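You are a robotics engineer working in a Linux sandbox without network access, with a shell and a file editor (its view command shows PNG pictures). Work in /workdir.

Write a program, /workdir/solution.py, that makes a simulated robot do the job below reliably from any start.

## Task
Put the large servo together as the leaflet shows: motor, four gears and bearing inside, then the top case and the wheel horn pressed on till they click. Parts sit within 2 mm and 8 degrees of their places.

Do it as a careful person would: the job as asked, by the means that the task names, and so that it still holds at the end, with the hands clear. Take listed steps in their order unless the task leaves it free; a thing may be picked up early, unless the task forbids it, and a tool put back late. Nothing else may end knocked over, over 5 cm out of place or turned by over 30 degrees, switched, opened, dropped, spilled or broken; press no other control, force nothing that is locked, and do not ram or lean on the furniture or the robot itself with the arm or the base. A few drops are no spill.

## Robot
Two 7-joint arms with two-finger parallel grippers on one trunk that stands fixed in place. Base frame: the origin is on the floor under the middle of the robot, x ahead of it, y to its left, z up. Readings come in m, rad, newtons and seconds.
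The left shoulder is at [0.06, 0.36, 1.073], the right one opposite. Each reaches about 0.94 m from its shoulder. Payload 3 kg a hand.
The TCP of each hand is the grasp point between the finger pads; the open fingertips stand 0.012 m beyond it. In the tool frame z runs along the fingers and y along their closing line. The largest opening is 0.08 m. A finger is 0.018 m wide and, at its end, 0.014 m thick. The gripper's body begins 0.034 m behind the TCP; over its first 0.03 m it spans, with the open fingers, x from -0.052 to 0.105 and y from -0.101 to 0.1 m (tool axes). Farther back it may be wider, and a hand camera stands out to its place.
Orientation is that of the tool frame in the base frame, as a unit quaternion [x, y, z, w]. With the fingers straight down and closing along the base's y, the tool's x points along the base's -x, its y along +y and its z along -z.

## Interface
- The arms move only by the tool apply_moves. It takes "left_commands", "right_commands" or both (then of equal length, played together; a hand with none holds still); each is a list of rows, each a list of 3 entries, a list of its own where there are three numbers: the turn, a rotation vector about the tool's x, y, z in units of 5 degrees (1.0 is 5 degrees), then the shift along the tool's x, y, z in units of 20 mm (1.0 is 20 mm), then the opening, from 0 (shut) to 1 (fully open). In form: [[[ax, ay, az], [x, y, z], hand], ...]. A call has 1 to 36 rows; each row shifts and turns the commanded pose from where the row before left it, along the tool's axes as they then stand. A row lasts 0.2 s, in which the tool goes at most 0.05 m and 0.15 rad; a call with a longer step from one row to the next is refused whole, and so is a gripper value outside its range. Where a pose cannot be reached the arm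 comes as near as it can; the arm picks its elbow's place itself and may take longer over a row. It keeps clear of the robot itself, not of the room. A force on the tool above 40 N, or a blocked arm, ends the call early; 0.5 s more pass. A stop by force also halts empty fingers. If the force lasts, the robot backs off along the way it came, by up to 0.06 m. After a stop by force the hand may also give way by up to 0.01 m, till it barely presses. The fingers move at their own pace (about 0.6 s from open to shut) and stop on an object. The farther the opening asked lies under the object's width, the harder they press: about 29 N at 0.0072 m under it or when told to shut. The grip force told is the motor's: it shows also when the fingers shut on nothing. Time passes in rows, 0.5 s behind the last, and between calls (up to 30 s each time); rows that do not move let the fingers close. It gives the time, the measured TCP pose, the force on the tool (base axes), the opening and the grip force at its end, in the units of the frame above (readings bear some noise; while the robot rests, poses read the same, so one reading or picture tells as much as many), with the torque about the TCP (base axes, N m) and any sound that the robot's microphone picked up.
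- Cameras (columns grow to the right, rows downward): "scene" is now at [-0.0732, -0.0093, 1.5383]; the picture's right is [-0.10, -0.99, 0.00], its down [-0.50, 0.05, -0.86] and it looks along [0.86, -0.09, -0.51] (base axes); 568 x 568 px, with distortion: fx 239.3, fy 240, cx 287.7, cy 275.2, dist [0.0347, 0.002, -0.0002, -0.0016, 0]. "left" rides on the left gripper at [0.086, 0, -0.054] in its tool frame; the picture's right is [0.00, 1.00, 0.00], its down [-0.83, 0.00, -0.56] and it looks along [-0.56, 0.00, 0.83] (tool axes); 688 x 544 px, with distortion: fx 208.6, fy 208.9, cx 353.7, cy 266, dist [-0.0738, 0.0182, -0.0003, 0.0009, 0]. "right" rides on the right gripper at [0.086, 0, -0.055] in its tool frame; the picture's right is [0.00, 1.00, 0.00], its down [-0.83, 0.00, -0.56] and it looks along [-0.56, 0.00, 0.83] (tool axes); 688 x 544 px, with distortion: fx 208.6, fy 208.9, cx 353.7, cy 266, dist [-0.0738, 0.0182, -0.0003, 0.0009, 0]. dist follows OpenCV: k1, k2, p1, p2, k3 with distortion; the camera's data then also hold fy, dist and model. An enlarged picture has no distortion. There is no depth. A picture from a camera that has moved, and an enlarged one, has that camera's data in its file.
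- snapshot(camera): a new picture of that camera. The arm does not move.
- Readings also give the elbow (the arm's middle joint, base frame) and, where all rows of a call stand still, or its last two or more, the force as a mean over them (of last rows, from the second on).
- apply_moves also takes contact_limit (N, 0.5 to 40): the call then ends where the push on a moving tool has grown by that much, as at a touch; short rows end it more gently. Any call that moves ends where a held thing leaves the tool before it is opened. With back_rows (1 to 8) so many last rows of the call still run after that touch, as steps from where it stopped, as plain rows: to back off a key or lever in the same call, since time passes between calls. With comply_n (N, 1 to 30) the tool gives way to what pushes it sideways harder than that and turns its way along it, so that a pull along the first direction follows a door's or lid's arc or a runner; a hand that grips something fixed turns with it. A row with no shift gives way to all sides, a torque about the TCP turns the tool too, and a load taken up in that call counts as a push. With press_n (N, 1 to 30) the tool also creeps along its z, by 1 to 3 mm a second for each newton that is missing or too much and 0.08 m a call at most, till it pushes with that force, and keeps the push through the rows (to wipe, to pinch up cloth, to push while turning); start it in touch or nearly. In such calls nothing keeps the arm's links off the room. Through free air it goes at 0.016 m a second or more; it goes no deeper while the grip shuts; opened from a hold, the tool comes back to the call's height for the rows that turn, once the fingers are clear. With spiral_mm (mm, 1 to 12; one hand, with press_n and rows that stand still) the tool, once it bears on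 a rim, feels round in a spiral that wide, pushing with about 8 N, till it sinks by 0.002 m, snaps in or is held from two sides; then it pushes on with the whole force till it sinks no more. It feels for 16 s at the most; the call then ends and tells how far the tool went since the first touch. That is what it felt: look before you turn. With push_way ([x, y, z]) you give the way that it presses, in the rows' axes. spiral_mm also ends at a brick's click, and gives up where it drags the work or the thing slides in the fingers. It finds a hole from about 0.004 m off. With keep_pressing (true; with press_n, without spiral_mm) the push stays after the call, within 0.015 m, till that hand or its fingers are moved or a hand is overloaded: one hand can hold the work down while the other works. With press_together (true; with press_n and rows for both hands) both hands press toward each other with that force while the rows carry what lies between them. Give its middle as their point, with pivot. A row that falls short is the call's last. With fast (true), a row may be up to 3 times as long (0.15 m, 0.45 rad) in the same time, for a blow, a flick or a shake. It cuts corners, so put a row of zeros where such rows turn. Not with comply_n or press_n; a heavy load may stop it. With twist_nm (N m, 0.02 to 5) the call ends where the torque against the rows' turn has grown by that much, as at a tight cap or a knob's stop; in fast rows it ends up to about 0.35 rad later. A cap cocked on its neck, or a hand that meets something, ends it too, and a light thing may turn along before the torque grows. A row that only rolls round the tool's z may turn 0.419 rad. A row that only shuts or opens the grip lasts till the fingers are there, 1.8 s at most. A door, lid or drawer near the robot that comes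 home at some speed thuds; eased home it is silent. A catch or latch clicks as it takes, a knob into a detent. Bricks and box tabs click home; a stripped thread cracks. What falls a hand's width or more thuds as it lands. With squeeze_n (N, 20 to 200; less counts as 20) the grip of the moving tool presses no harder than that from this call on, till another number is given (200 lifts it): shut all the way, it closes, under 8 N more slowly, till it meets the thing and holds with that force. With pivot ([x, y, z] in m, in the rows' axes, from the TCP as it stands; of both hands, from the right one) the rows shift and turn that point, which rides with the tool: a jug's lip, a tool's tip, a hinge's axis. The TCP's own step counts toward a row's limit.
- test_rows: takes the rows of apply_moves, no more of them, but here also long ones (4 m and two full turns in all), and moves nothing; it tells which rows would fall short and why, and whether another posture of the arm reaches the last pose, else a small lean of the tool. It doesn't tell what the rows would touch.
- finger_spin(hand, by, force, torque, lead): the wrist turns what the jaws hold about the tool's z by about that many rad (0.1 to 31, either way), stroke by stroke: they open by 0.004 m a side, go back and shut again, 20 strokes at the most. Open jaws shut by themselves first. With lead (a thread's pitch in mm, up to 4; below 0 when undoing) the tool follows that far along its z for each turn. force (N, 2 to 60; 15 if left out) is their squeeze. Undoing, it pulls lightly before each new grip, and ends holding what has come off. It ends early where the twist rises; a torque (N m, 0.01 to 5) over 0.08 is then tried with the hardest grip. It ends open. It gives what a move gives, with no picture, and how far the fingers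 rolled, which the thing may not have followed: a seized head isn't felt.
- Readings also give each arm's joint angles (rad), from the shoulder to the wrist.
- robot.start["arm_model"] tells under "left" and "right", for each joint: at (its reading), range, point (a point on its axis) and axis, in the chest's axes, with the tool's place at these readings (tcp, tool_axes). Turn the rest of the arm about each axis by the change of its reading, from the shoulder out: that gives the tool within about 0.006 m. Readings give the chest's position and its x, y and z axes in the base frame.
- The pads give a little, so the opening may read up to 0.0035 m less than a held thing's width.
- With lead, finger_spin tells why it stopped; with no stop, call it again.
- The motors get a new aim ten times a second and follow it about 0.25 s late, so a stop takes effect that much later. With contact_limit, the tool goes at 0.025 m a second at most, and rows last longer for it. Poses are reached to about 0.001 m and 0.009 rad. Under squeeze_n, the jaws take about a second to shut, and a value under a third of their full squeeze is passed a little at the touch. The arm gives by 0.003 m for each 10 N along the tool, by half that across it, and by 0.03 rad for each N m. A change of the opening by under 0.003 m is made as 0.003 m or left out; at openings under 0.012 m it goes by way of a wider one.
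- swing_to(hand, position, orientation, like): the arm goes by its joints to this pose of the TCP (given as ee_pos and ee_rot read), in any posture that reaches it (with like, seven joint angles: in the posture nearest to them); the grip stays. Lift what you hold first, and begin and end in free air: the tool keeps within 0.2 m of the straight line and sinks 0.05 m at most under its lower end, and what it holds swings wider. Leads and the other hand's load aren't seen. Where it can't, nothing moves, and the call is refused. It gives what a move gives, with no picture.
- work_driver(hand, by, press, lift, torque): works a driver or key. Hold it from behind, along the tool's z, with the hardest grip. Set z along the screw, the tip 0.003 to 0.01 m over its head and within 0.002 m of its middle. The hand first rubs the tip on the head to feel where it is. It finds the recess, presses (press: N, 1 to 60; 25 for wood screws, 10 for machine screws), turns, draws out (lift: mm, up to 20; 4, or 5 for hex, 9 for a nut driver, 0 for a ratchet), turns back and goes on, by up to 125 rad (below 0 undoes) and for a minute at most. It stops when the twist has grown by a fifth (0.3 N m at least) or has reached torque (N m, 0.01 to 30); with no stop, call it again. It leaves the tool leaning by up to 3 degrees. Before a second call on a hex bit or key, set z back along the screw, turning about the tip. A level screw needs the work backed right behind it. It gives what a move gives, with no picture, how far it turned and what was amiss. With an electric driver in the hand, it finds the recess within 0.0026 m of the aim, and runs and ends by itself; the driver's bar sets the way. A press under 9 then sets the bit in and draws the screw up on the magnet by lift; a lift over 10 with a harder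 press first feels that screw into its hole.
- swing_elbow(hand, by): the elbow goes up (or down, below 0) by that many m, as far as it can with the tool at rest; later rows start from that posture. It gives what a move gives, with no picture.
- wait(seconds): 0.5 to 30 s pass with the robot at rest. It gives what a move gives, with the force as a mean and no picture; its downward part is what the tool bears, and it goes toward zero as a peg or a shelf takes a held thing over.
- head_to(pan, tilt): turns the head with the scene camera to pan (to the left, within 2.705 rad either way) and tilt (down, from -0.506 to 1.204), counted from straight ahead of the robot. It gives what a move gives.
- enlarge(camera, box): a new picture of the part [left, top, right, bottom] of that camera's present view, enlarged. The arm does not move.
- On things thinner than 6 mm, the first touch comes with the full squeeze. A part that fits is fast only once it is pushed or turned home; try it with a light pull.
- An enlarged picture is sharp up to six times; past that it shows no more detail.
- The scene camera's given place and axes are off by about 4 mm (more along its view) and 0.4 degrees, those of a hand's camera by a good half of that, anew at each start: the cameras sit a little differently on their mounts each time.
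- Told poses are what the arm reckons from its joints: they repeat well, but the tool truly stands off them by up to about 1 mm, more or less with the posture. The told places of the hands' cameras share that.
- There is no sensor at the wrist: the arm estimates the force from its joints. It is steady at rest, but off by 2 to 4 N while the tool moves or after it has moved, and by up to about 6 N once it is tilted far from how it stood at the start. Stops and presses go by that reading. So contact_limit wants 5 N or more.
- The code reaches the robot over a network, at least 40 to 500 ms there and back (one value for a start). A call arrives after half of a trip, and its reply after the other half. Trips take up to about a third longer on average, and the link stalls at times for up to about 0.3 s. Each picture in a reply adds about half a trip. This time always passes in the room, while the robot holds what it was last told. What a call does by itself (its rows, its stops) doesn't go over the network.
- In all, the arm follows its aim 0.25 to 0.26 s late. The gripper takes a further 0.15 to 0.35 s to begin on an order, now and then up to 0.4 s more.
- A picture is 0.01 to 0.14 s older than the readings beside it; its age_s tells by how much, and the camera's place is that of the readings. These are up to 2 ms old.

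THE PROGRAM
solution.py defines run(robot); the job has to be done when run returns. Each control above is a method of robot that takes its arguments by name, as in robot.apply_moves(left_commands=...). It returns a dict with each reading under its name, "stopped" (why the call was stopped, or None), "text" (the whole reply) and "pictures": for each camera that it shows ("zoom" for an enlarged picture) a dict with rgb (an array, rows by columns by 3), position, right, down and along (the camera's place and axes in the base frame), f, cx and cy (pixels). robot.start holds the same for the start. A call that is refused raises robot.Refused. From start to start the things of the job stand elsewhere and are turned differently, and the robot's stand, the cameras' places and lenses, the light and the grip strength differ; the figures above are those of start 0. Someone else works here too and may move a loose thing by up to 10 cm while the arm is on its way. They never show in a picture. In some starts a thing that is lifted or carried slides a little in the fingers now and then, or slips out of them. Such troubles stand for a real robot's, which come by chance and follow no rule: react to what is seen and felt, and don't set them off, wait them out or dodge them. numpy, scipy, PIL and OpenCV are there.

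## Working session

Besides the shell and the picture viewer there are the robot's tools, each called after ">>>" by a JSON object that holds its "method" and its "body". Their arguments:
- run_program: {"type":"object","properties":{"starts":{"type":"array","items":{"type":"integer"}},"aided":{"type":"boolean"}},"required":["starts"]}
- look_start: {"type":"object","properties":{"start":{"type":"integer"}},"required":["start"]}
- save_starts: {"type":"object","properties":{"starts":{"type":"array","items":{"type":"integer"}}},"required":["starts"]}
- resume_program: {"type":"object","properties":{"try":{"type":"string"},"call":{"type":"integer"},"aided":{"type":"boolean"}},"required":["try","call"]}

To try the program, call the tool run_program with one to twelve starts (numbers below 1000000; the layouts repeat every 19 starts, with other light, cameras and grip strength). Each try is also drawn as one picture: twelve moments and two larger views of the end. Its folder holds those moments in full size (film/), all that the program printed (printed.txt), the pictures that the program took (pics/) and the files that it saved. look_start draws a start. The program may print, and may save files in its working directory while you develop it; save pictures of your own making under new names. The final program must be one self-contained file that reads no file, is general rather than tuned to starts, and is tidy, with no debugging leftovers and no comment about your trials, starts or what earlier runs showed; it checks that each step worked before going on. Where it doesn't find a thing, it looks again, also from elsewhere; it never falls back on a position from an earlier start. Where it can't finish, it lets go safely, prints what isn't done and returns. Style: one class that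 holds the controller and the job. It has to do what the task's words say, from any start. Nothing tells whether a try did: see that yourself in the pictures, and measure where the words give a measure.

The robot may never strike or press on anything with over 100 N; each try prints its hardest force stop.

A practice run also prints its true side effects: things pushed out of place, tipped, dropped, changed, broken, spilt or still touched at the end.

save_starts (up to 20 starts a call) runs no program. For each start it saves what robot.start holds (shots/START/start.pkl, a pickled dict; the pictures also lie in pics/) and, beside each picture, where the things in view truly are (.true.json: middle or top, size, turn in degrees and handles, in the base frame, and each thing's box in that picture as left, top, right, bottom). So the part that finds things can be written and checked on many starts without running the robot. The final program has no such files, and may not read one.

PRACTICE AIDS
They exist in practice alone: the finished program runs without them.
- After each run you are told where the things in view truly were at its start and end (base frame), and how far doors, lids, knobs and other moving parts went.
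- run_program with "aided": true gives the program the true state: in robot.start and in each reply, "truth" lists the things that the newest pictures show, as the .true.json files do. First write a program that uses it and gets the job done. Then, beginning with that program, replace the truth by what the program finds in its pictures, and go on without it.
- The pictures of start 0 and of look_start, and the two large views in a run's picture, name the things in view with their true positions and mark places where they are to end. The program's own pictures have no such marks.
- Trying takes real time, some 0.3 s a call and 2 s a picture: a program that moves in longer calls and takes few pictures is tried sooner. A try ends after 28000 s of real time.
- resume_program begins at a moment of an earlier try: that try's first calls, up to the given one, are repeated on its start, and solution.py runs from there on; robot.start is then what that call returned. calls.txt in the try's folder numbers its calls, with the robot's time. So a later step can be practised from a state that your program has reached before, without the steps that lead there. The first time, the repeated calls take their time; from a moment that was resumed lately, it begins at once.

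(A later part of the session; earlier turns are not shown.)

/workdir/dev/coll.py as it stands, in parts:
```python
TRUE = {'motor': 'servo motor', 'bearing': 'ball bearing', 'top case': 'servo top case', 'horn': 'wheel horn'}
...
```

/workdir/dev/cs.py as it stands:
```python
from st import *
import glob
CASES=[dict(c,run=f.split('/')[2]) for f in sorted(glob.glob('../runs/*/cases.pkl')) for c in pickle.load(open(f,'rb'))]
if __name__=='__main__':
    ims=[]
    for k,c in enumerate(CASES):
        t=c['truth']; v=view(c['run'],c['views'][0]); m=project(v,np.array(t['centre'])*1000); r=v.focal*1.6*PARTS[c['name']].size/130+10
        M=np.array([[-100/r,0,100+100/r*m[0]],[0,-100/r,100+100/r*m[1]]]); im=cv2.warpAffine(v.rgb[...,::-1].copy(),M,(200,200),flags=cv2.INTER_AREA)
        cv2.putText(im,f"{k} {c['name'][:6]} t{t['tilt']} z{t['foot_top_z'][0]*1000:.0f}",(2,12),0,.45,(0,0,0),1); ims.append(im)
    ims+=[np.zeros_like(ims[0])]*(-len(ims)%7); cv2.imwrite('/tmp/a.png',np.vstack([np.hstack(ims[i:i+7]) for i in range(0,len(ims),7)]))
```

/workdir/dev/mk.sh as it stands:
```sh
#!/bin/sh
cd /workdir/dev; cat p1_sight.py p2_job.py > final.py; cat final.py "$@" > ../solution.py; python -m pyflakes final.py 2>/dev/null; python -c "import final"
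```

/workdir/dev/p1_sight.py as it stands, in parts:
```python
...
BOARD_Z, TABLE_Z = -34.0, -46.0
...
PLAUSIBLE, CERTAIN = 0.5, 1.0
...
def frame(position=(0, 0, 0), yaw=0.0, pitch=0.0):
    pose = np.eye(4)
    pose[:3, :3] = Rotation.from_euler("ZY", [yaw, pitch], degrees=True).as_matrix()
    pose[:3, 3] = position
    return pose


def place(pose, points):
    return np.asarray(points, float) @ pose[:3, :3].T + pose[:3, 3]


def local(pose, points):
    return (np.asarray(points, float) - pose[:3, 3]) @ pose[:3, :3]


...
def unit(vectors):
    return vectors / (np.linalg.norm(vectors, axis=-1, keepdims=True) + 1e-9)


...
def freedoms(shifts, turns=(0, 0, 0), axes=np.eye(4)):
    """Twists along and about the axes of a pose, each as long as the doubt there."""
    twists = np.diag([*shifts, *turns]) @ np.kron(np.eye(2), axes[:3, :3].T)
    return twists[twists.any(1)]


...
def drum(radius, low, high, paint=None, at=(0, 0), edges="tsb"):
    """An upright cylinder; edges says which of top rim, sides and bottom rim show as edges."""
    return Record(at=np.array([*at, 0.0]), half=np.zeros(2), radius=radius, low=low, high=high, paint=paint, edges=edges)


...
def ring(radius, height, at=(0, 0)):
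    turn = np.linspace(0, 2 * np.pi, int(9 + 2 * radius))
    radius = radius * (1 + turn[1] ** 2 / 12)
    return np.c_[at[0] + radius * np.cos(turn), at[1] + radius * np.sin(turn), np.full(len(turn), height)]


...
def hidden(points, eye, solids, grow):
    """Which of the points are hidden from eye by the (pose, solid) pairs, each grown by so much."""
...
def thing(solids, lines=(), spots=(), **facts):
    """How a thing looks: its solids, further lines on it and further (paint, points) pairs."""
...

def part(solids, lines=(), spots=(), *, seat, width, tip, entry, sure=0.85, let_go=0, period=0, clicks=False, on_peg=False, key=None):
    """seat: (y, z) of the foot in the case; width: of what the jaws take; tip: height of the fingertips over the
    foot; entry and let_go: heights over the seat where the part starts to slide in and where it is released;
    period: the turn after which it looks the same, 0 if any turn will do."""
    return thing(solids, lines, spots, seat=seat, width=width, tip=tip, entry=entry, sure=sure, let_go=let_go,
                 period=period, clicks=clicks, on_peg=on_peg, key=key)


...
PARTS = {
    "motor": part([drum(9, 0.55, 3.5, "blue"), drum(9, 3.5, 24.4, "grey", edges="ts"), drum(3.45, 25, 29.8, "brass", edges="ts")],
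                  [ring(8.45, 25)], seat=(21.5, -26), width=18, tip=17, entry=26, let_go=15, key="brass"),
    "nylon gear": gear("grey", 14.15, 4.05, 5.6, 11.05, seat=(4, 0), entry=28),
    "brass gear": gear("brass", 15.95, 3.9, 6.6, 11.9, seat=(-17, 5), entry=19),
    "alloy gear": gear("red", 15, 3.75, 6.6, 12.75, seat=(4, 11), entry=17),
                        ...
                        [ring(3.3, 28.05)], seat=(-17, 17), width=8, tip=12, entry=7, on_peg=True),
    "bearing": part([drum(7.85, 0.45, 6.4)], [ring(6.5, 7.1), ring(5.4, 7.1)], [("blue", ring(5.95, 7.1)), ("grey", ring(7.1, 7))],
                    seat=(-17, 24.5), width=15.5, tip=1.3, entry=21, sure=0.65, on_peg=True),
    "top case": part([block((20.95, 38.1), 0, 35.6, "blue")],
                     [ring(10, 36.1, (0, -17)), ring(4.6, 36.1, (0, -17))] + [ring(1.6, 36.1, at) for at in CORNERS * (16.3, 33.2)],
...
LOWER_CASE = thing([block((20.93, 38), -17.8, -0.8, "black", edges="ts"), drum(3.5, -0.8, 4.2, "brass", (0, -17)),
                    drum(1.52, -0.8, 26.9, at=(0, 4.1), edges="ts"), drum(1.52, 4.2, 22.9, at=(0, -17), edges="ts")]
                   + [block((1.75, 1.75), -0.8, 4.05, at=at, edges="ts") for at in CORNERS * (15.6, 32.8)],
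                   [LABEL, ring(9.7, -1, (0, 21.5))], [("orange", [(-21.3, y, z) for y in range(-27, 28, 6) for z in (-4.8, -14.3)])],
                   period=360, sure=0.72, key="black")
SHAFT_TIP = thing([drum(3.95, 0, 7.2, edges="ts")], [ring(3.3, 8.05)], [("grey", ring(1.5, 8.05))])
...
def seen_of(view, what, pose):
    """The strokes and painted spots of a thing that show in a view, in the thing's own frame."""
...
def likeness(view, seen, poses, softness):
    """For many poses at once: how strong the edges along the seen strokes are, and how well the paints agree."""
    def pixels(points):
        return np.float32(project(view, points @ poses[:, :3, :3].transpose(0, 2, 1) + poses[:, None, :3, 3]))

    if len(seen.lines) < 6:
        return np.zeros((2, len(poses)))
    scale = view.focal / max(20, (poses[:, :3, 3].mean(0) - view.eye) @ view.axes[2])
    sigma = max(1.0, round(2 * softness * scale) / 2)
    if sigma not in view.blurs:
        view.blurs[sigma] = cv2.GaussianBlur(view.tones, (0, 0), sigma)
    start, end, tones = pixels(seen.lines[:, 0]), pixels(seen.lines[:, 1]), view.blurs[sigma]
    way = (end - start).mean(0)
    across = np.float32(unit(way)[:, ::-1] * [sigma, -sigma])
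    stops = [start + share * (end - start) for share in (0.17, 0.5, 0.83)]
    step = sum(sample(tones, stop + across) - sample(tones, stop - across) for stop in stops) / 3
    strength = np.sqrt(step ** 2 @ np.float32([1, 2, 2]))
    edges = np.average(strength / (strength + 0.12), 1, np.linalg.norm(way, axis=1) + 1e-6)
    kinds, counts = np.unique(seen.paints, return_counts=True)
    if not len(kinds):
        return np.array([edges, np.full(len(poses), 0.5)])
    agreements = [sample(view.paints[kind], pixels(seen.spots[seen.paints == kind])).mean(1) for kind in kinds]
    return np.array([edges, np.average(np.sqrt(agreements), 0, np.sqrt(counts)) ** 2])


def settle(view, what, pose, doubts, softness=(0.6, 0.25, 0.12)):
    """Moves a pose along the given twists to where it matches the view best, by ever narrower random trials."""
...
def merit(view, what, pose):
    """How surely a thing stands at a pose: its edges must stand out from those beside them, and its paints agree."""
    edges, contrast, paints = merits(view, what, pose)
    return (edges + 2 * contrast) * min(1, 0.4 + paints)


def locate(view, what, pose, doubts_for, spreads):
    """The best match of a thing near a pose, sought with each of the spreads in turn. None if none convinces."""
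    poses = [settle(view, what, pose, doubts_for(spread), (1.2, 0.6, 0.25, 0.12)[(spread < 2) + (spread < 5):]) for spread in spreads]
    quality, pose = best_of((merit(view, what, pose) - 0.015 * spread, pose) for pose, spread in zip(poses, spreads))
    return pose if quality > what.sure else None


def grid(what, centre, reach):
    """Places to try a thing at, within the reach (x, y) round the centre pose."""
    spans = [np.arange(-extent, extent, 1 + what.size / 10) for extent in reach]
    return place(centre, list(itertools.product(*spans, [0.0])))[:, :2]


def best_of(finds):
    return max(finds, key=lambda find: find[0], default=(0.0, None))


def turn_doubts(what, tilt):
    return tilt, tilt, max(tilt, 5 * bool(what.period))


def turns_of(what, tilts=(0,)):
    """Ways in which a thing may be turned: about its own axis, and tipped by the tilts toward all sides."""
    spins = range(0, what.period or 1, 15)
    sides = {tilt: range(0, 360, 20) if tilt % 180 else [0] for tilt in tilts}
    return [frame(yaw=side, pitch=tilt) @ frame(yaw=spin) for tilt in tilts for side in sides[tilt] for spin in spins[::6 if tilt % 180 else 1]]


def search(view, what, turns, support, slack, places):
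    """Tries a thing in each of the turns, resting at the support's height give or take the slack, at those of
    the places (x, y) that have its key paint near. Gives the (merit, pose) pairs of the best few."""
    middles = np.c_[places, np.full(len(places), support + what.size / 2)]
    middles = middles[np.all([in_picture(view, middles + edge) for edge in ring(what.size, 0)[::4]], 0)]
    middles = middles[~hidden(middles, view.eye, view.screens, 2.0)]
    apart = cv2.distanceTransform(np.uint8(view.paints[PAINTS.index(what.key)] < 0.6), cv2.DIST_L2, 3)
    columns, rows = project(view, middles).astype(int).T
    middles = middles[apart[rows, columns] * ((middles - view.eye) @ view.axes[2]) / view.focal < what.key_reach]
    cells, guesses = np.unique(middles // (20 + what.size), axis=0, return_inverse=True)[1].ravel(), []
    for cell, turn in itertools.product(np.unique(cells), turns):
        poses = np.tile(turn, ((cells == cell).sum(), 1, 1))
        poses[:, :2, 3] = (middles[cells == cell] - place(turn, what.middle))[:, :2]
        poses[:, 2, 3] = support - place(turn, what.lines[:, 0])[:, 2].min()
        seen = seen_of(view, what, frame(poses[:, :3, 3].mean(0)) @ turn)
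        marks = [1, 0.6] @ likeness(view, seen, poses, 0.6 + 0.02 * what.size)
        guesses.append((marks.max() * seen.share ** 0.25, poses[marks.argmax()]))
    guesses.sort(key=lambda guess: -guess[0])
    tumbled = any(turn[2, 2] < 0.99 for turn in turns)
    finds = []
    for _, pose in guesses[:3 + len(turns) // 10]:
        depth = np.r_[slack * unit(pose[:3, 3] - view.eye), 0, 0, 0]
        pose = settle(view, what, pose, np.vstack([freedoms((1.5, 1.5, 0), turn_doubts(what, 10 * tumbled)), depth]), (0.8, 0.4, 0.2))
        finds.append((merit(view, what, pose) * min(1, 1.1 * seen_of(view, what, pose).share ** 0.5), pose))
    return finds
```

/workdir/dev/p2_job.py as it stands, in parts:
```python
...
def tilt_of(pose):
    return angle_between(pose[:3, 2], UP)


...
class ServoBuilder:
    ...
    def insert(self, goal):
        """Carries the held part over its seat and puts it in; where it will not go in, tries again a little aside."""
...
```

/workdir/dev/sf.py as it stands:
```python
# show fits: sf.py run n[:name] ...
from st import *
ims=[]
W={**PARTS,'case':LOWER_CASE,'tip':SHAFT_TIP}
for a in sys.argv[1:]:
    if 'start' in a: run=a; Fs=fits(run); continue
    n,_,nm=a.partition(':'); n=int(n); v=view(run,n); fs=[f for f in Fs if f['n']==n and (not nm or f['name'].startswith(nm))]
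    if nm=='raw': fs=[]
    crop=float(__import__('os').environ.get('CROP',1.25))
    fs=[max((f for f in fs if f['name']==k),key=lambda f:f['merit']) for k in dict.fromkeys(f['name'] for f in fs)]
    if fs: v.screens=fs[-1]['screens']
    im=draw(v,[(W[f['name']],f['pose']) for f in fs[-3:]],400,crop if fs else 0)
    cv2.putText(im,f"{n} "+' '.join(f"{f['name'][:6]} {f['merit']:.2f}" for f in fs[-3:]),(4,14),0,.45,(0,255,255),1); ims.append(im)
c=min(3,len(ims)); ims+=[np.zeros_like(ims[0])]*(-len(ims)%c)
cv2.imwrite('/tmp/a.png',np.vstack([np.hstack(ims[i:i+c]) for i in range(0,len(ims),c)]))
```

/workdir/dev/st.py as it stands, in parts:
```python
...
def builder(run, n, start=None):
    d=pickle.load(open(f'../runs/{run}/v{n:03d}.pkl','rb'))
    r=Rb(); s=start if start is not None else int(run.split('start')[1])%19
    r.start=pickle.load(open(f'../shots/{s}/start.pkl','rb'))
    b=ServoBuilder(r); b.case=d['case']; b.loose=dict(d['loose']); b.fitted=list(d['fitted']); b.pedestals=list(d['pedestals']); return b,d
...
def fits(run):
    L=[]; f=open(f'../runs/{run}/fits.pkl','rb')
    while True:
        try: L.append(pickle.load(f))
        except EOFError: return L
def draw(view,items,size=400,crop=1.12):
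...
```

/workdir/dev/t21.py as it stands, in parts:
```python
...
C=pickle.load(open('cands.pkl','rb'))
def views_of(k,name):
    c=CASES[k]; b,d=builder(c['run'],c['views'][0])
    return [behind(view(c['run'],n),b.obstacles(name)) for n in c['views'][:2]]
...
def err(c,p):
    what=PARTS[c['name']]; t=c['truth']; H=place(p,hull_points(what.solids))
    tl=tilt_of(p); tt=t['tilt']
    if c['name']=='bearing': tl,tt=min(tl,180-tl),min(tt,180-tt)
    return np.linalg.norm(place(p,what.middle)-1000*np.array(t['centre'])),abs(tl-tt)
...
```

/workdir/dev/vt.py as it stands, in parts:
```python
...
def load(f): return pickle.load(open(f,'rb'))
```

```bash
cd /workdir/dev; python - <<'E'
s=open('p1_sight.py').read()
s=s.replace('''    "bearing": part([drum(7.85, 0.45, 6.4)], [ring(6.5, 7.1), ring(5.4, 7.1)], [("blue", ring(5.95, 7.1)), ("grey", ring(7.1, 7))],
                    seat=(-17, 24.5), width=15.5, tip=1.3, entry=21, sure=0.65, on_peg=True),
''','''    "bearing": part([drum(7.85, 0.45, 6.4)], [ring(radius, face) for radius in (6.5, 5.4) for face in (-0.25, 7.1)],
                    [(paint, ring(radius, face)) for paint, radius in (("grey", 7.1), ("blue", 5.95)) for face in (-0.2, 7.05)],
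                    seat=(-17, 24.5), width=15.5, tip=1.3, entry=21, sure=0.65, on_peg=True, tips_over=90),
''')
s=s.replace('''def part(solids, lines=(), spots=(), *, seat, width, tip, entry, sure=0.85, let_go=0, period=0, clicks=False, on_peg=False, key=None):
    """seat: (y, z) of the foot in the case; width: of what the jaws take; tip: height of the fingertips over the
    foot; entry and let_go: heights over the seat where the part starts to slide in and where it is released;
    period: the turn after which it looks the same, 0 if any turn will do."""
    return thing(solids, lines, spots, seat=seat, width=width, tip=tip, entry=entry, sure=sure, let_go=let_go,
                 period=period, clicks=clicks, on_peg=on_peg, key=key)
''','''def part(solids, lines=(), spots=(), **facts):
    """seat: (y, z) of the foot in the case; width: of what the jaws take; tip: height of the fingertips over the
    foot; entry and let_go: heights over the seat where the part starts to slide in and where it is released;
    period: the turn after which it looks the same, 0 if any turn will do; tips_over: the largest tilt that can
    be told from the others; sure: the merit that confirms it at a known place."""
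    usual = dict(sure=0.85, let_go=0, period=0, tips_over=180, clicks=False, on_peg=False)
    return thing(solids, lines, spots, **{**usual, **facts})
''')
s=s.replace('''        pose = settle(view, what, pose, np.vstack([freedoms((1.5, 1.5, 0), turn_doubts(what, 10 * tumbled)), depth]), (0.8, 0.4, 0.2))
        finds.append((merit(view, what, pose) * min(1, 1.1 * seen_of(view, what, pose).share ** 0.5), pose))
    return finds
''','''        pose = settle(view, what, pose, np.vstack([freedoms((1.5, 1.5, 0), turn_doubts(what, 10 * tumbled)), depth]), (0.8, 0.4, 0.2))
        finds.append((open_merit(view, what, pose), pose))
    return finds


def cross_check(views, what, pose):
    """Settles a find of the first view in the second and then in the first again, each time free to slide along
    the other's line of sight. Gives the (merit, pose) that both views agree on, favouring upright poses."""
    quality, doubts = 1.0, freedoms((0.6, 0.6, 0.6), turn_doubts(what, 4 * (tilt_of(pose) > 0.1)))
    for other, view in (views, views[::-1]):
        depth = np.r_[4 * unit(place(pose, what.middle) - other.eye), 0, 0, 0]
        pose = settle(view, what, pose, np.vstack([doubts, depth]), (0.8, 0.4, 0.2))
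        quality *= np.sqrt(max(0, open_merit(view, what, pose)))
    return quality * (1 - 0.04 * (tilt_of(pose) > 0.1) - 0.1 * (tilt_of(pose) / 180) ** 2), pose


def recognise(views, what, tilts, supports, places):
    """The best (merit, pose) of a thing that a pair of views shows at one of the places."""
    finds = []
    for pair, some in itertools.product((views, views[::-1]), (tilts[:1], tilts[1:])):
        guesses = [guess for support in supports for guess in search(pair[0], what, turns_of(what, some), support, 6, places)]
        guesses.sort(key=lambda guess: -guess[0])
        finds += [cross_check(pair, what, pose) for quality, pose in guesses[:2 + len(some) // 2] if quality > PLAUSIBLE]
    return best_of(finds)
''')
s=s.replace('''def locate(view''','''def open_merit(view, what, pose):
    """The merit, lowered where much of the thing would be hidden."""
    return merit(view, what, pose) * min(1, 1.1 * seen_of(view, what, pose).share ** 0.5)


def locate(view''')
open('p1_sight.py','w').write(s)
E
./mk.sh hook.py
cat > t22.py <<'E'
from cs import *
import time, multiprocessing as mp
from t21 import views_of, err
def one(a):
    k,name=a; c=CASES[k]; what=PARTS[name]; V=views_of(k,name); b,d=builder(c['run'],c['views'][0]); t0=time.process_time()
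    board=b.case[2,3]+BOARD_Z; point=c['point']; places=grid(what,frame(point),(35,35))
    sup=[board+3] if abs(local(b.case,point)[:2]).max()>70 else board+np.array([3,18,36,52])
    return recognise(V,what,range(0,what.tips_over+1,20) if what.tips_over==180 else range(0,91,18),sup,places)+(time.process_time()-t0,)
if __name__=='__main__':
    cv2.setNumThreads(1)
    if sys.argv[1]=='pos':
        A=[(k,c['name']) for k,c in enumerate(CASES)]
        with mp.Pool(2) as p: R=p.map(one,A,1)
        for (k,n),(q,p,t) in zip(A,R): print(k,n[:6],CASES[k]['truth']['tilt'],f'q{q:.2f}',p is not None and 'e%.1f/%.0f'%err(CASES[k],p),f'{t:.0f}s',end=' | ')
    else:
        for name in sys.argv[1:]:
            A=[(k,name) for k,c in enumerate(CASES) if c['name']!=name]
            with mp.Pool(2) as p: R=p.map(one,A,1)
            pickle.dump((A,R),open(f'neg_{name}.pkl','wb'))
            out=[]
            for (k,n),(q,p,t) in sorted(zip(A,R),key=lambda x:-x[1][0])[:9]:
                if p is None: continue
                near=min([np.linalg.norm(1000*np.array(c['truth']['centre'])-place(p,PARTS[n].middle)) for c in CASES if c['name']==n and c['run']==CASES[k]['run']],default=99)
                out.append(f"{k}({CASES[k]['name'][:5]}) {q:.2f} t{tilt_of(p):.0f}"+(' TRUE' if near<6 else ''))
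            print(name,out,flush=True)
E
OMP_NUM_THREADS=1 python t22.py pos
```

```text
0 bearin 180 q1.25 e1.1/0 26s | 1 motor 90 q0.00 False 0s | 2 nylon  90 q0.75 e9.0/5 16s | 3 brass  140 q1.29 e1.0/1 20s | 4 alloy  134 q1.43 e2.0/1 19s | 5 output 114 q0.98 e4.4/16 18s | 6 bearin 180 q1.26 e1.3/0 9s | 7 top ca 90 q1.52 e0.9/0 69s | 8 bearin 180 q1.25 e0.6/0 9s | 9 motor 90 q1.11 e1.4/0 25s | 10 nylon  141 q1.24 e1.8/1 20s | 11 brass  140 q1.32 e0.6/2 19s | 12 alloy  180 q1.30 e0.9/1 23s | 13 output 114 q0.82 e2.0/7 18s | 14 bearin 180 q1.30 e2.3/0 15s | 15 top ca 90 q1.30 e2.2/1 71s | 16 horn 180 q1.25 e0.7/1 28s | 17 bearin 90 q0.86 e3.0/0 13s | 18 motor 90 q1.01 e1.7/0 24s | 19 nylon  7 q1.27 e1.1/0 57s | 20 brass  0 q1.35 e1.8/0 23s | 21 alloy  0 q1.56 e2.4/0 20s | 22 output 114 q0.95 e3.0/9 49s | 23 horn 43 q1.15 e3.4/9 32s | 24 bearin 0 q1.25 e1.4/0 28s | 25 motor 90 q1.18 e0.8/0 23s | 26 nylon  180 q1.15 e1.5/2 20s | 27 brass  0 q1.58 e1.1/0 23s | 28 alloy  131 q1.40 e0.7/1 25s | 29 output 114 q1.21 e1.3/1 21s | 30 bearin 90 q0.00 False 0s | 31 top ca 90 q1.42 e0.5/0 79s | 32 horn 43 q1.50 e2.1/0 36s | 
```

```bash
cd /workdir/dev; cat > t23.py <<'E'
from cs import *
import time, multiprocessing as mp
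from t21 import views_of, err, C
def cc(views, what, pose, turn, dep, soft, rounds):
    qs=[]; doubts=freedoms((0.6, 0.6, 0.6), turn_doubts(what, turn * (tilt_of(pose) > 0.1)))
    for other, view in (views, views[::-1])*rounds:
        depth = np.r_[dep * unit(place(pose, what.middle) - other.eye), 0, 0, 0]
        pose = settle(view, what, pose, np.vstack([doubts, depth]), soft)
        qs.append(np.sqrt(max(0, open_merit(view, what, pose))))
    return qs[-1]*qs[-2] * (1 - 0.04 * (tilt_of(pose) > 0.1) - 0.1 * (tilt_of(pose) / 180) ** 2), pose
VAR=[(4,4,(.8,.4,.2),1),(2,5,(.8,.4,.2),1),(3,6,(1.2,.6,.25),1),(3,4,(.6,.25),2),(2,5,(.5,.2),1)]
def one(k):
    c=CASES[k]; name=c['name']; what=PARTS[name]; V=views_of(k,name); out=[]
    for var in VAR:
        F=[]
        for vi in (0,1):
            fs=sorted(C[k,vi,name],key=lambda f:-f[0])
            for q,p in [f for f in fs if tilt_of(f[1])<.1][:1]+[f for f in fs if tilt_of(f[1])>=.1][:6]:
                F.append(cc(V[::1-2*vi],what,p,*var))
        out.append(best_of(F))
    return out
if __name__=='__main__':
    cv2.setNumThreads(1); K=[2,5,9,13,15,17,18,19,22,23,25,26,29,31,32]
    with mp.Pool(2) as p: R=p.map(one,K,1)
    for k,r in zip(K,R): print(f"{k:2d} {CASES[k]['name'][:6]:6s}",'  '.join(f"{q:.2f} e%4.1f/%2.0f"%err(CASES[k],p) for q,p in r))
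E
OMP_NUM_THREADS=1 python t23.py
```

```text
 2 nylon  0.75 e 9.0/ 5  0.73 e 9.1/ 5  0.73 e 9.2/ 6  0.79 e 1.9/ 1  0.79 e 1.8/ 1
 5 output 0.98 e 4.4/16  0.95 e 1.1/ 2  1.00 e 1.6/ 2  0.96 e 1.2/ 2  0.95 e 1.1/ 2
 9 motor  1.11 e 1.4/ 0  1.10 e 1.4/ 0  1.10 e 1.4/ 0  1.11 e 1.5/ 0  1.10 e 1.4/ 0
13 output 0.82 e 2.0/ 7  0.83 e 1.9/ 7  0.80 e 2.0/ 7  0.82 e 2.0/ 7  0.82 e 1.9/ 7
15 top ca 1.30 e 2.2/ 1  1.29 e 0.9/ 1  1.48 e 0.8/ 1  1.48 e 1.0/ 1  1.48 e 1.0/ 1
17 bearin 0.85 e 3.0/ 1  0.86 e 3.0/ 1  0.86 e 3.1/ 1  0.86 e 3.1/ 1  0.85 e 2.3/ 0
18 motor  1.01 e 1.7/ 0  1.09 e 1.5/ 0  1.09 e 1.7/ 0  1.05 e 1.9/ 0  1.09 e 1.5/ 0
19 nylon  1.27 e 1.1/ 0  1.27 e 1.1/ 0  1.25 e 1.1/ 1  1.25 e 1.2/ 0  1.28 e 0.9/ 0
22 output 0.95 e 3.0/ 9  0.93 e 3.3/ 9  0.88 e 3.7/ 9  0.94 e 3.2/10  0.95 e 3.4/ 8
23 horn   1.15 e 3.4/ 9  1.52 e 0.2/ 0  1.14 e 1.6/ 1  1.52 e 0.3/ 0  1.52 e 0.2/ 0
25 motor  1.18 e 0.8/ 0  1.17 e 0.9/ 0  1.17 e 0.8/ 0  1.17 e 0.8/ 0  1.17 e 0.9/ 0
26 nylon  1.15 e 1.5/ 2  1.15 e 1.5/ 2  1.13 e 1.6/ 2  1.12 e 1.5/ 2  1.14 e 1.1/ 1
29 output 1.21 e 1.3/ 1  1.21 e 1.3/ 1  1.17 e 1.3/ 1  1.17 e 1.3/ 1  1.21 e 1.3/ 1
31 top ca 1.42 e 0.5/ 0  1.42 e 0.4/ 0  1.42 e 0.4/ 0  1.42 e 0.4/ 0  1.42 e 0.4/ 0
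32 horn   1.50 e 2.1/ 0  1.50 e 1.5/ 0  1.49 e 1.5/ 0  1.50 e 1.5/ 0  1.50 e 1.5/ 0
```

```bash
cd /workdir/dev; python - <<'E'
s=open('p1_sight.py').read()
s=s.replace("turn_doubts(what, 4 * (tilt_of(pose) > 0.1)))\n    for other","turn_doubts(what, 2 * (tilt_of(pose) > 0.1)))\n    for other")
s=s.replace("depth = np.r_[4 * unit(place","depth = np.r_[5 * unit(place").replace("np.vstack([doubts, depth]), (0.8, 0.4, 0.2))\n        quality","np.vstack([doubts, depth]), (0.5, 0.2))\n        quality")
open('p1_sight.py','w').write(s)
E
./mk.sh hook.py; OMP_NUM_THREADS=1 timeout 570 python t22.py bearing "nylon gear"
```

```text
bearing ['25(motor) 1.23 t0 TRUE', '31(top c) 0.94 t87', '20(brass) 0.71 t86 TRUE', '9(motor) 0.64 t44', '18(motor) 0.63 t56', '15(top c) 0.50 t78', '7(top c) 0.44 t53']
nylon gear ['21(alloy) 1.36 t31', '11(brass) 1.22 t140 TRUE', '22(outpu) 1.03 t142', '24(beari) 0.86 t131', '30(beari) 0.86 t61', '4(alloy) 0.82 t65', '15(top c) 0.78 t69', '3(brass) 0.77 t107', '31(top c) 0.76 t69']
```

```bash
cd /workdir/dev; cat > t24.py <<'E'
from cs import *
from t21 import views_of
ims=[]
for name,ks in (('nylon gear',(21,22,24,30,4)),('bearing',(31,))):
    A,R=pickle.load(open(f'neg_{name}.pkl','rb'))
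    for (k,n),(q,p,t) in zip(A,R):
        if k in ks:
            V=views_of(k,n); ims.append(np.vstack([draw(v,[(PARTS[n],p)],200,2.2) for v in V])); print(k,p[:3,3])
cv2.imwrite('/tmp/a.png',np.hstack(ims))
E
python t24.py
```

```text
4 [603.34   5.96 755.54]
21 [932.22 -26.29 752.79]
22 [867.21  44.46 762.32]
24 [753.66 -13.2  787.55]
30 [738.46  26.06 805.9 ]
31 [ 835.16 -108.01  761.42]
```

View /tmp/a.png

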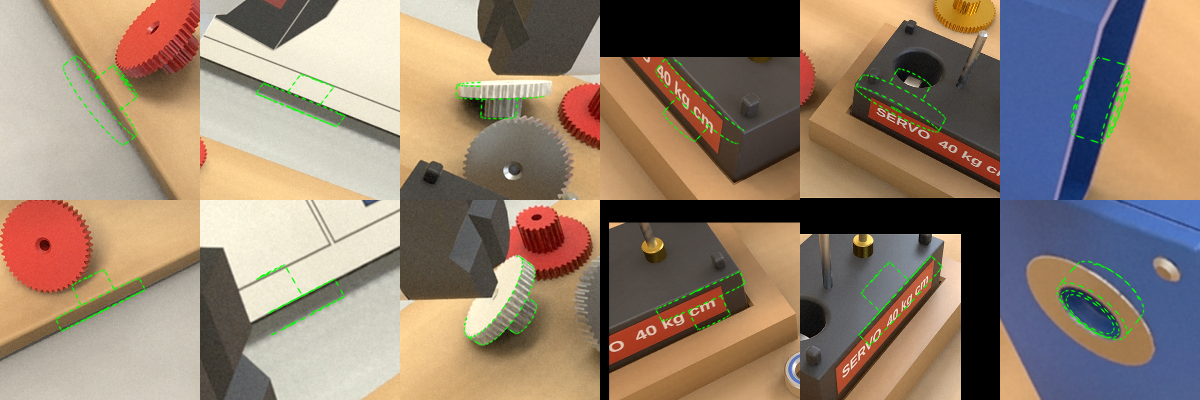

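```bash
cd /workdir/dev; cp p1_sight.py p1_b.py; python - <<'E'
s=open('p1_sight.py').read()
s=s.replace('''    edges = np.average(strength / (strength + 0.12), 1, np.linalg.norm(way, axis=1) + 1e-6)
''','''    lengths = np.linalg.norm(way, axis=1) + 1e-6
    parallel = (unit(way) @ unit(way).T) ** 8 @ lengths
    edges = np.average(strength / (strength + 0.12), 1, lengths / (parallel + 0.03 * lengths.sum()))
''')
open('p1_sight.py','w').write(s)
E
cat p1_b.py p2_job.py > finalb.py; ./mk.sh hook.py; cat ms.py
cat > t25.py <<'E'
from st import *
import finalb as B, glob, collections
from t21 import views_of
for name in ('nylon gear','bearing'):
    A,R=pickle.load(open(f'neg_{name}.pkl','rb'))
    for (k,n),(q,p,t) in sorted(zip(A,R),key=lambda x:-x[1][0])[:7]:
        V=views_of(k,n); print(name[:5],k,f'{q:.2f} -> {cross_check(V,PARTS[n],p)[0]:.2f}',end=' | ')
print()
W={**PARTS,'case':LOWER_CASE,'tip':SHAFT_TIP}; S=collections.defaultdict(list)
for run in ('016_start3','017_start12','017_start13'):
    best={}
    for f in fits(run):
        if f['name'] in W and f['who']!='search' and f['merit']>best.get((f['n'],f['name']),{'merit':0})['merit']: best[f['n'],f['name']]=f
    for (n,nm),f in best.items():
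        v=view(run,n); v.screens=f['screens']; w=W[nm]
        a,b=B.merit(v,w,f['pose']),merit(v,w,f['pose'])
        d=freedoms((.7,.7,0)); pa,pb=B.settle(v,w,f['pose'],d,(.25,.12)),settle(v,w,f['pose'],d,(.25,.12))
        S[f['who'],nm].append((a,b,np.linalg.norm((pa-pb)[:3,3])))
for k,L in S.items(): L=np.array(L); print(k,len(L),'min',L[:,:2].min(0),'mean',L[:,:2].mean(0),'shift %.2f'%L[:,2].max())
E
python t25.py
```

```text
from st import *
import glob, collections
T=collections.defaultdict(list)
for r in sorted(sum((glob.glob(f'../runs/{a}*') for a in sys.argv[1:]),[])):
    r=r.split('/')[-1]; best={}
    for f in fits(r):
        k=(f['n'],f['who'],f['name']); best[k]=max(best.get(k,0),f['merit'])
    for (n,w,nm),m in best.items(): T[nm,w].append((round(float(m),2),r[:3]+r[9:],n))
for k in sorted(T):
    L=sorted(T[k]); print(k,len(L),'med',L[len(L)//2][0],' '.join(f'{m}({r}:{n})' for m,r,n in L[:3]))
nylon 21 1.36 -> 0.96 | nylon 11 1.22 -> 1.22 | nylon 22 1.03 -> 1.02 | nylon 24 0.86 -> 0.68 | nylon 30 0.86 -> 0.71 | nylon 4 0.82 -> 0.49 | nylon 15 0.78 -> 0.51 | beari 25 1.23 -> 1.22 | beari 31 0.94 -> 0.80 | beari 20 0.71 -> 0.68 | beari 9 0.64 -> 0.67 | beari 18 0.63 -> 0.67 | beari 15 0.50 -> 0.69 | beari 7 0.44 -> 0.53 | 
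('sight_case', 'case') 81 min [0.87 0.76] mean [1.2  1.18] shift 0.18
('sight_loose', 'motor') 8 min [0.94 0.85] mean [1.4 1.4] shift 0.17
('sight_held', 'motor') 6 min [1.3  1.32] mean [1.43 1.44] shift 0.47
('sight_seated', 'motor') 3 min [1.6  1.63] mean [1.65 1.67] shift 0.01
('sight_loose', 'nylon gear') 6 min [1.25 1.25] mean [1.28 1.29] shift 0.03
('sight_held', 'nylon gear') 6 min [1.11 1.15] mean [1.18 1.22] shift 0.04
('sight_seated', 'nylon gear') 3 min [1.32 1.31] mean [1.36 1.35] shift 0.01
('sight_loose', 'brass gear') 6 min [1.55 1.57] mean [1.61 1.63] shift 0.07
('sight_held', 'brass gear') 6 min [1.66 1.71] mean [1.68 1.74] shift 0.07
('sight_seated', 'brass gear') 3 min [1.47 1.49] mean [1.51 1.51] shift 0.01
('sight_loose', 'alloy gear') 6 min [1.45 1.48] mean [1.53 1.55] shift 0.02
('sight_held', 'alloy gear') 6 min [1.5  1.56] mean [1.54 1.61] shift 0.08
('sight_seated', 'alloy gear') 3 min [1.49 1.49] mean [1.52 1.52] shift 0.03
('sight_loose', 'output gear') 6 min [1.17 1.16] mean [1.23 1.22] shift 0.01
('sight_held', 'output gear') 6 min [1.1  1.13] mean [1.2  1.21] shift 0.08
('sight_seated', 'output gear') 3 min [1.25 1.25] mean [1.28 1.29] shift 0.01
('sight_loose', 'bearing') 14 min [1.24 1.24] mean [1.35 1.34] shift 0.02
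('sight_held', 'bearing') 18 min [0.73 0.69] mean [0.94 0.92] shift 0.08
('line_up', 'tip') 21 min [1.12 1.12] mean [1.38 1.39] shift 0.02
('sight_seated', 'bearing') 7 min [1.18 1.18] mean [1.22 1.23] shift 0.00
('sight_loose', 'top case') 8 min [1.47 1.63] mean [1.74 1.83] shift 0.09
('sight_held', 'top case') 8 min [1.27 1.38] mean [1.54 1.61] shift 0.08
('sight_seated', 'top case') 3 min [1.71 1.79] mean [1.77 1.84] shift 0.02
('sight_loose', 'horn') 6 min [1.58 1.56] mean [1.68 1.66] shift 0.01
('sight_held', 'horn') 6 min [1.02 0.95] mean [1.45 1.42] shift 1.54
('sight_case', 'top case') 9 min [1.52 1.64] mean [1.6 1.7] shift 0.07
('sight_seated', 'horn') 3 min [1.81 1.8 ] mean [1.84 1.82] shift 0.00
```

```bash
cd /workdir/dev; grep -h "sight_held horn\|line_up horn" ../runs/016_start3/log.txt ../runs/017_start1[23]/log.txt | cut -c1-130 | awk '{print}' | head -40; grep -h "sight_loose motor" ../runs/017_start13/log.txt | cut -c1-120
```

```text
 593.3     106 sight_held horn 1.02 [0.56 0.23 0.69] [775.82  -6.97 849.39] yaw 90.4 tilt 3.2
 594.9 line_up horn [775.59  -6.71 838.75  -7.13  -5.12] hold [ 1.32 -0.09 15.58] (0.6s)
 597.5     108 sight_held horn 1.60 [0.75 0.42 0.73] [775.01  -6.97 839.32] yaw 88.6 tilt 3.2
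 599.1 line_up horn [775.59  -6.63 838.2   -6.48  -8.45] hold [ 1.98 -0.13 15.16] (0.5s)
 383.8     63 sight_held horn 1.74 [0.77 0.49 0.81] [776.4   -8.05 847.67] yaw 89.8 tilt 0.3
 383.8     63 sight_held horn 1.74 [0.77 0.49 0.81] [776.39  -8.06 847.67] yaw 89.8 tilt 0.3
 383.8     63 sight_held horn 1.74 [0.77 0.49 0.81] [776.39  -8.05 847.67] yaw 89.8 tilt 0.3
 383.8     63 sight_held horn 1.74 [0.77 0.49 0.81] [776.37  -8.06 847.68] yaw 89.8 tilt 0.3
 386.4 line_up horn [776.56  -7.19 838.89  18.96  -8.35] hold [ 2.32 -0.22 16.16] (1.9s)
 390.1     65 sight_held horn 1.73 [0.77 0.48 0.81] [776.32  -7.07 839.15] yaw 89.7 tilt 0.2
 390.1     65 sight_held horn 1.73 [0.77 0.48 0.81] [776.32  -7.07 839.16] yaw 89.7 tilt 0.2
 390.1     65 sight_held horn 1.73 [0.77 0.48 0.81] [776.3   -7.07 839.16] yaw 89.7 tilt 0.2
 390.1     65 sight_held horn 1.73 [0.77 0.48 0.81] [776.3   -7.07 839.16] yaw 89.7 tilt 0.2
 393.0 line_up horn [776.38  -7.27 839.08  19.06  -8.26] hold [ 2.34 -0.01 16.18] (1.9s)
 416.4     69 sight_held horn 1.27 [0.63 0.32 0.89] [774.9   43.31 848.02] yaw 87.6 tilt 0.3
 416.4     69 sight_held horn 1.29 [0.64 0.33 0.92] [774.44  43.27 848.31] yaw 88.9 tilt 0.2
 416.4     69 sight_held horn 1.29 [0.64 0.33 0.92] [774.3   43.18 848.38] yaw 88.6 tilt 0.2
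 416.4     69 sight_held horn 1.29 [0.64 0.33 0.91] [774.28  43.17 848.38] yaw 88.6 tilt 0.2
 418.7 line_up horn [775.81  43.93 838.65  20.53 -14.05] hold [ 3.75 -0.65 15.13] (1.7s)
 421.8     71 sight_held horn 1.31 [0.65 0.33 0.89] [775.61  43.54 838.56] yaw 89.6 tilt 0.1
 421.8     71 sight_held horn 1.30 [0.65 0.33 0.88] [775.47  43.46 838.61] yaw 89.4 tilt 0.1
 421.8     71 sight_held horn 1.30 [0.65 0.33 0.88] [775.35  43.43 838.66] yaw 89.3 tilt 0.1
 421.8     71 sight_held horn 1.30 [0.65 0.32 0.87] [775.58  43.47 838.52] yaw 88.9 tilt 0.1
 424.2 line_up horn [775.96  43.66 838.21  20.81 -13.95] hold [ 3.67 -0.2  14.89] (1.7s)
  74.8     6 sight_loose motor 1.61 [0.69 0.46 0.76] [822.08  76.2  752.  ] yaw 0.0 tilt 0.0
  74.8     6 sight_loose motor 1.61 [0.69 0.46 0.76] [822.09  76.2  751.99] yaw 0.0 tilt 0.0
  74.8     6 sight_loose motor 1.60 [0.69 0.45 0.76] [822.1   76.2  751.98] yaw 0.0 tilt 0.0
  78.6     7 sight_loose motor 0.93 [0.53 0.22 0.56] [822.49  75.94 753.02] yaw 0.0 tilt 0.0
  78.6     7 sight_loose motor 0.87 [0.55 0.21 0.51] [825.9   75.93 751.39] yaw 0.0 tilt 0.0
  78.6     7 sight_loose motor 0.94 [0.56 0.24 0.52] [836.33  76.24 749.13] yaw 0.0 tilt 0.0
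 101.9     9 sight_loose motor 1.50 [0.69 0.41 0.74] [818.1   81.52 751.7 ] yaw 0.0 tilt 0.0
 101.9     9 sight_loose motor 1.50 [0.69 0.41 0.74] [818.08  81.52 751.71] yaw 0.0 tilt 0.0
 101.9     9 sight_loose motor 1.50 [0.69 0.41 0.74] [818.08  81.52 751.72] yaw 0.0 tilt 0.0
 105.6     10 sight_loose motor 1.31 [0.7  0.31 0.62] [818.8   81.12 751.8 ] yaw 0.0 tilt 0.0
 105.6     10 sight_loose motor 1.32 [0.7  0.31 0.61] [819.34  81.09 751.61] yaw 0.0 tilt 0.0
 105.6     10 sight_loose motor 1.32 [0.71 0.31 0.61] [820.25  81.05 751.31] yaw 0.0 tilt 0.0
```

```bash
cd /workdir/dev; CROP=1.8 python sf.py 017_start13 6 7 10 69 71 016_start3 106 && echo ok
```

```text
ok
```

View /tmp/a.png

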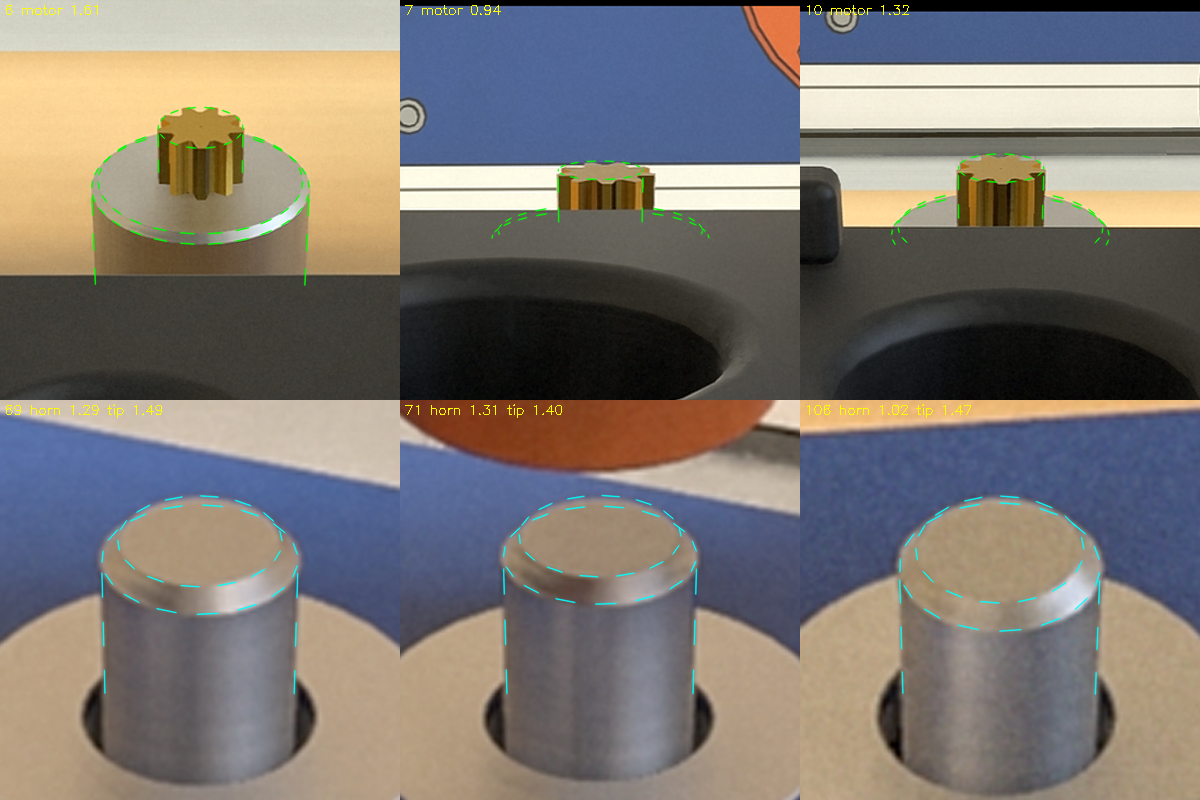

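```bash
cd /workdir/dev; CROP=0 python sf.py 019_start6 1:raw 3:raw 4:raw && grep "top case" ../runs/019_start6/log.txt | head -8 | cut -c1-150; python - <<'E'
import sys; sys.path.insert(0,'.')
from st import *
import glob, json
v=view('019_start6',4); print(v.rgb.shape, v.eye)
P={}
for s in range(19):
    f=glob.glob(f'../shots/{s}/pics/*scene*.true.json')
    if not f: continue
    t=json.load(open(f[0])); t=t['things'] if isinstance(t,dict) else t
    d={x.get('name',x.get('label')):x for x in t}
    c=[k for k in d if 'lower' in k or 'bottom' in k]
    print(s,{k[:9]:[int(1000*a) for a in d[k]['centre'][:2]] for k in d if any(w in k for w in ('top case','horn','motor')) and 'centre' in d[k]})
E
```

```text
  45.8     search 1 top case 24 751 0.13 [701. -99. 751.] tilt 0 (1.2s)
  45.8     search 2 top case 24 751 0.00 False (0.0s)
  45.8     search 3 top case 24 751 0.31 [ 906. -181.  751.] tilt 0 (1.5s)
  45.8     search 4 top case 24 751 0.32 [ 906. -181.  751.] tilt 0 (1.6s)
 117.0 survey {'left': array([-0.19, -1.24,  1.02]), 'right': array([-1.13, -1.35,  1.02])} missing ['top case'] {'alloy gear': [817.0, 136.0, 759.0],
(541, 688, 3) [ 617.24 -151.14 1033.77]
0 {'servo mot': [647, 82], 'servo top': [637, -309], 'wheel hor': [699, -273]}
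1 {'servo mot': [870, 22], 'servo top': [619, -183], 'wheel hor': [708, -263]}
2 {'servo mot': [659, -153], 'servo top': [868, -248], 'wheel hor': [673, -267]}
3 {'servo mot': [830, -144], 'servo top': [808, -254], 'wheel hor': [625, -230]}
4 {'servo mot': [668, 130], 'servo top': [777, -284], 'wheel hor': [682, -322]}
5 {'servo mot': [627, 83], 'servo top': [819, -167], 'wheel hor': [716, -275]}
6 {'servo mot': [754, 215], 'servo top': [612, -228], 'wheel hor': [760, -251]}
7 {'servo mot': [858, -159], 'servo top': [631, -214], 'wheel hor': [762, -276]}
8 {'servo mot': [697, -15], 'servo top': [813, -249], 'wheel hor': [614, -192]}
9 {'servo mot': [639, 80], 'servo top': [692, -279], 'wheel hor': [804, -252]}
10 {'servo mot': [888, -127], 'servo top': [827, -264], 'wheel hor': [825, -179]}
11 {'servo mot': [843, -29], 'servo top': [752, -217], 'wheel hor': [614, -212]}
12 {'servo mot': [686, 57], 'servo top': [843, -224], 'wheel hor': [641, -222]}
13 {'servo mot': [822, 76], 'servo top': [741, -160], 'wheel hor': [720, -228]}
14 {'servo mot': [661, 201], 'servo top': [632, -202], 'wheel hor': [749, -194]}
15 {'servo mot': [622, -31], 'servo top': [754, -184], 'wheel hor': [614, -169]}
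16 {'servo mot': [868, 16], 'servo top': [765, -229], 'wheel hor': [691, -217]}
17 {'servo mot': [889, -61], 'servo top': [815, -256], 'wheel hor': [626, -257]}
18 {'servo mot': [898, 129], 'servo top': [807, -208], 'wheel hor': [681, -227]}
```

View /tmp/a.png

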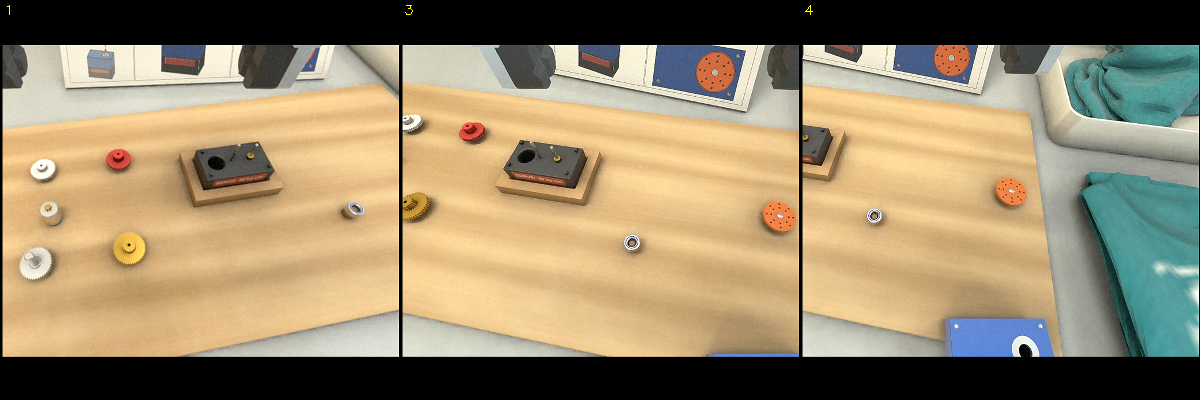

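```bash
cd /workdir/dev; python - <<'E'
import glob, json, collections, numpy as np
P=collections.defaultdict(list)
for s in range(19):
    f=glob.glob(f'../shots/{s}/pics/*scene*.true.json')
    t=json.load(open(f[0])); t=t['things'] if isinstance(t,dict) else t
    for x in t:
        if 'centre' in x: P[x.get('name',x.get('label'))].append([*x['centre'],*x['size'],x.get('foot_top_z',[0,0])[1]])
for k,L in P.items():
    L=np.array(L)*1000; print(k[:22].ljust(22),len(L),'x',L[:,0].min().round(),L[:,0].max().round(),'y',L[:,1].min().round(),L[:,1].max().round(),'size',L[:,3:6].max(0).round(),'top',L[:,6].max().round())
E
```

```text
Traceback (most recent call last):
  File "<stdin>", line 7, in <module>
KeyError: 'size'
```

```bash
cd /workdir/dev; python - <<'E'
import glob, json, collections, numpy as np
P=collections.defaultdict(list)
for s in range(19):
    f=glob.glob(f'../shots/{s}/pics/*scene*.true.json')
    t=json.load(open(f[0])); t=t['things'] if isinstance(t,dict) else t
    for x in t:
        if 'centre' in x and 'size' in x: P[x.get('name',x.get('label'))].append([*x['centre'],*x['size'],x.get('foot_top_z',[0,0])[1]])
for k,L in P.items():
    L=np.array(L)*1000; print(k[:22].ljust(22),len(L),'x',L[:,0].min().round(),L[:,0].max().round(),'y',L[:,1].min().round(),L[:,1].max().round(),'size',L[:,3:6].max(0).round(),'top',L[:,6].max().round())
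E
```

```text
servo motor            19 x 622.0 898.0 y -159.0 215.0 size [18. 18. 30.] top 782.0
nylon gear             19 x 815.0 815.0 y 175.0 275.0 size [27. 26. 11.] top 771.0
brass gear             19 x 705.0 705.0 y 90.0 190.0 size [31. 29. 12.] top 772.0
alloy gear             19 x 815.0 815.0 y 85.0 185.0 size [29. 27. 13.] top 773.0
output gear            19 x 705.0 705.0 y 180.0 280.0 size [29. 27. 28.] top 788.0
ball bearing           19 x 705.0 705.0 y -155.0 -55.0 size [16. 15.  7.] top 767.0
servo top case         19 x 612.0 868.0 y -309.0 -160.0 size [76. 42. 36.] top 788.0
wheel horn             19 x 614.0 825.0 y -322.0 -169.0 size [34. 34. 14.] top 765.0
canopy polish bottle   19 x 715.0 715.0 y 320.0 420.0 size [38. 38. 99.] top 839.0
gear grease jar        19 x 640.0 640.0 y 320.0 420.0 size [46. 46. 59.] top 799.0
bearing oil bottle     13 x 790.0 790.0 y 320.0 420.0 size [29. 29. 80.] top 820.0
servo building board   14 x 755.0 755.0 y -40.0 60.0 size [600. 290.  28.] top 768.0
lower servo case       16 x 775.0 775.0 y -40.0 60.0 size [76. 42. 62.] top 814.0
caddy                  5 x 745.0 745.0 y 485.0 535.0 size [216. 350.  32.] top 772.0
folded teal t-shirt    30 x 688.0 697.0 y -485.0 -385.0 size [215. 244.  21.] top 781.0
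```

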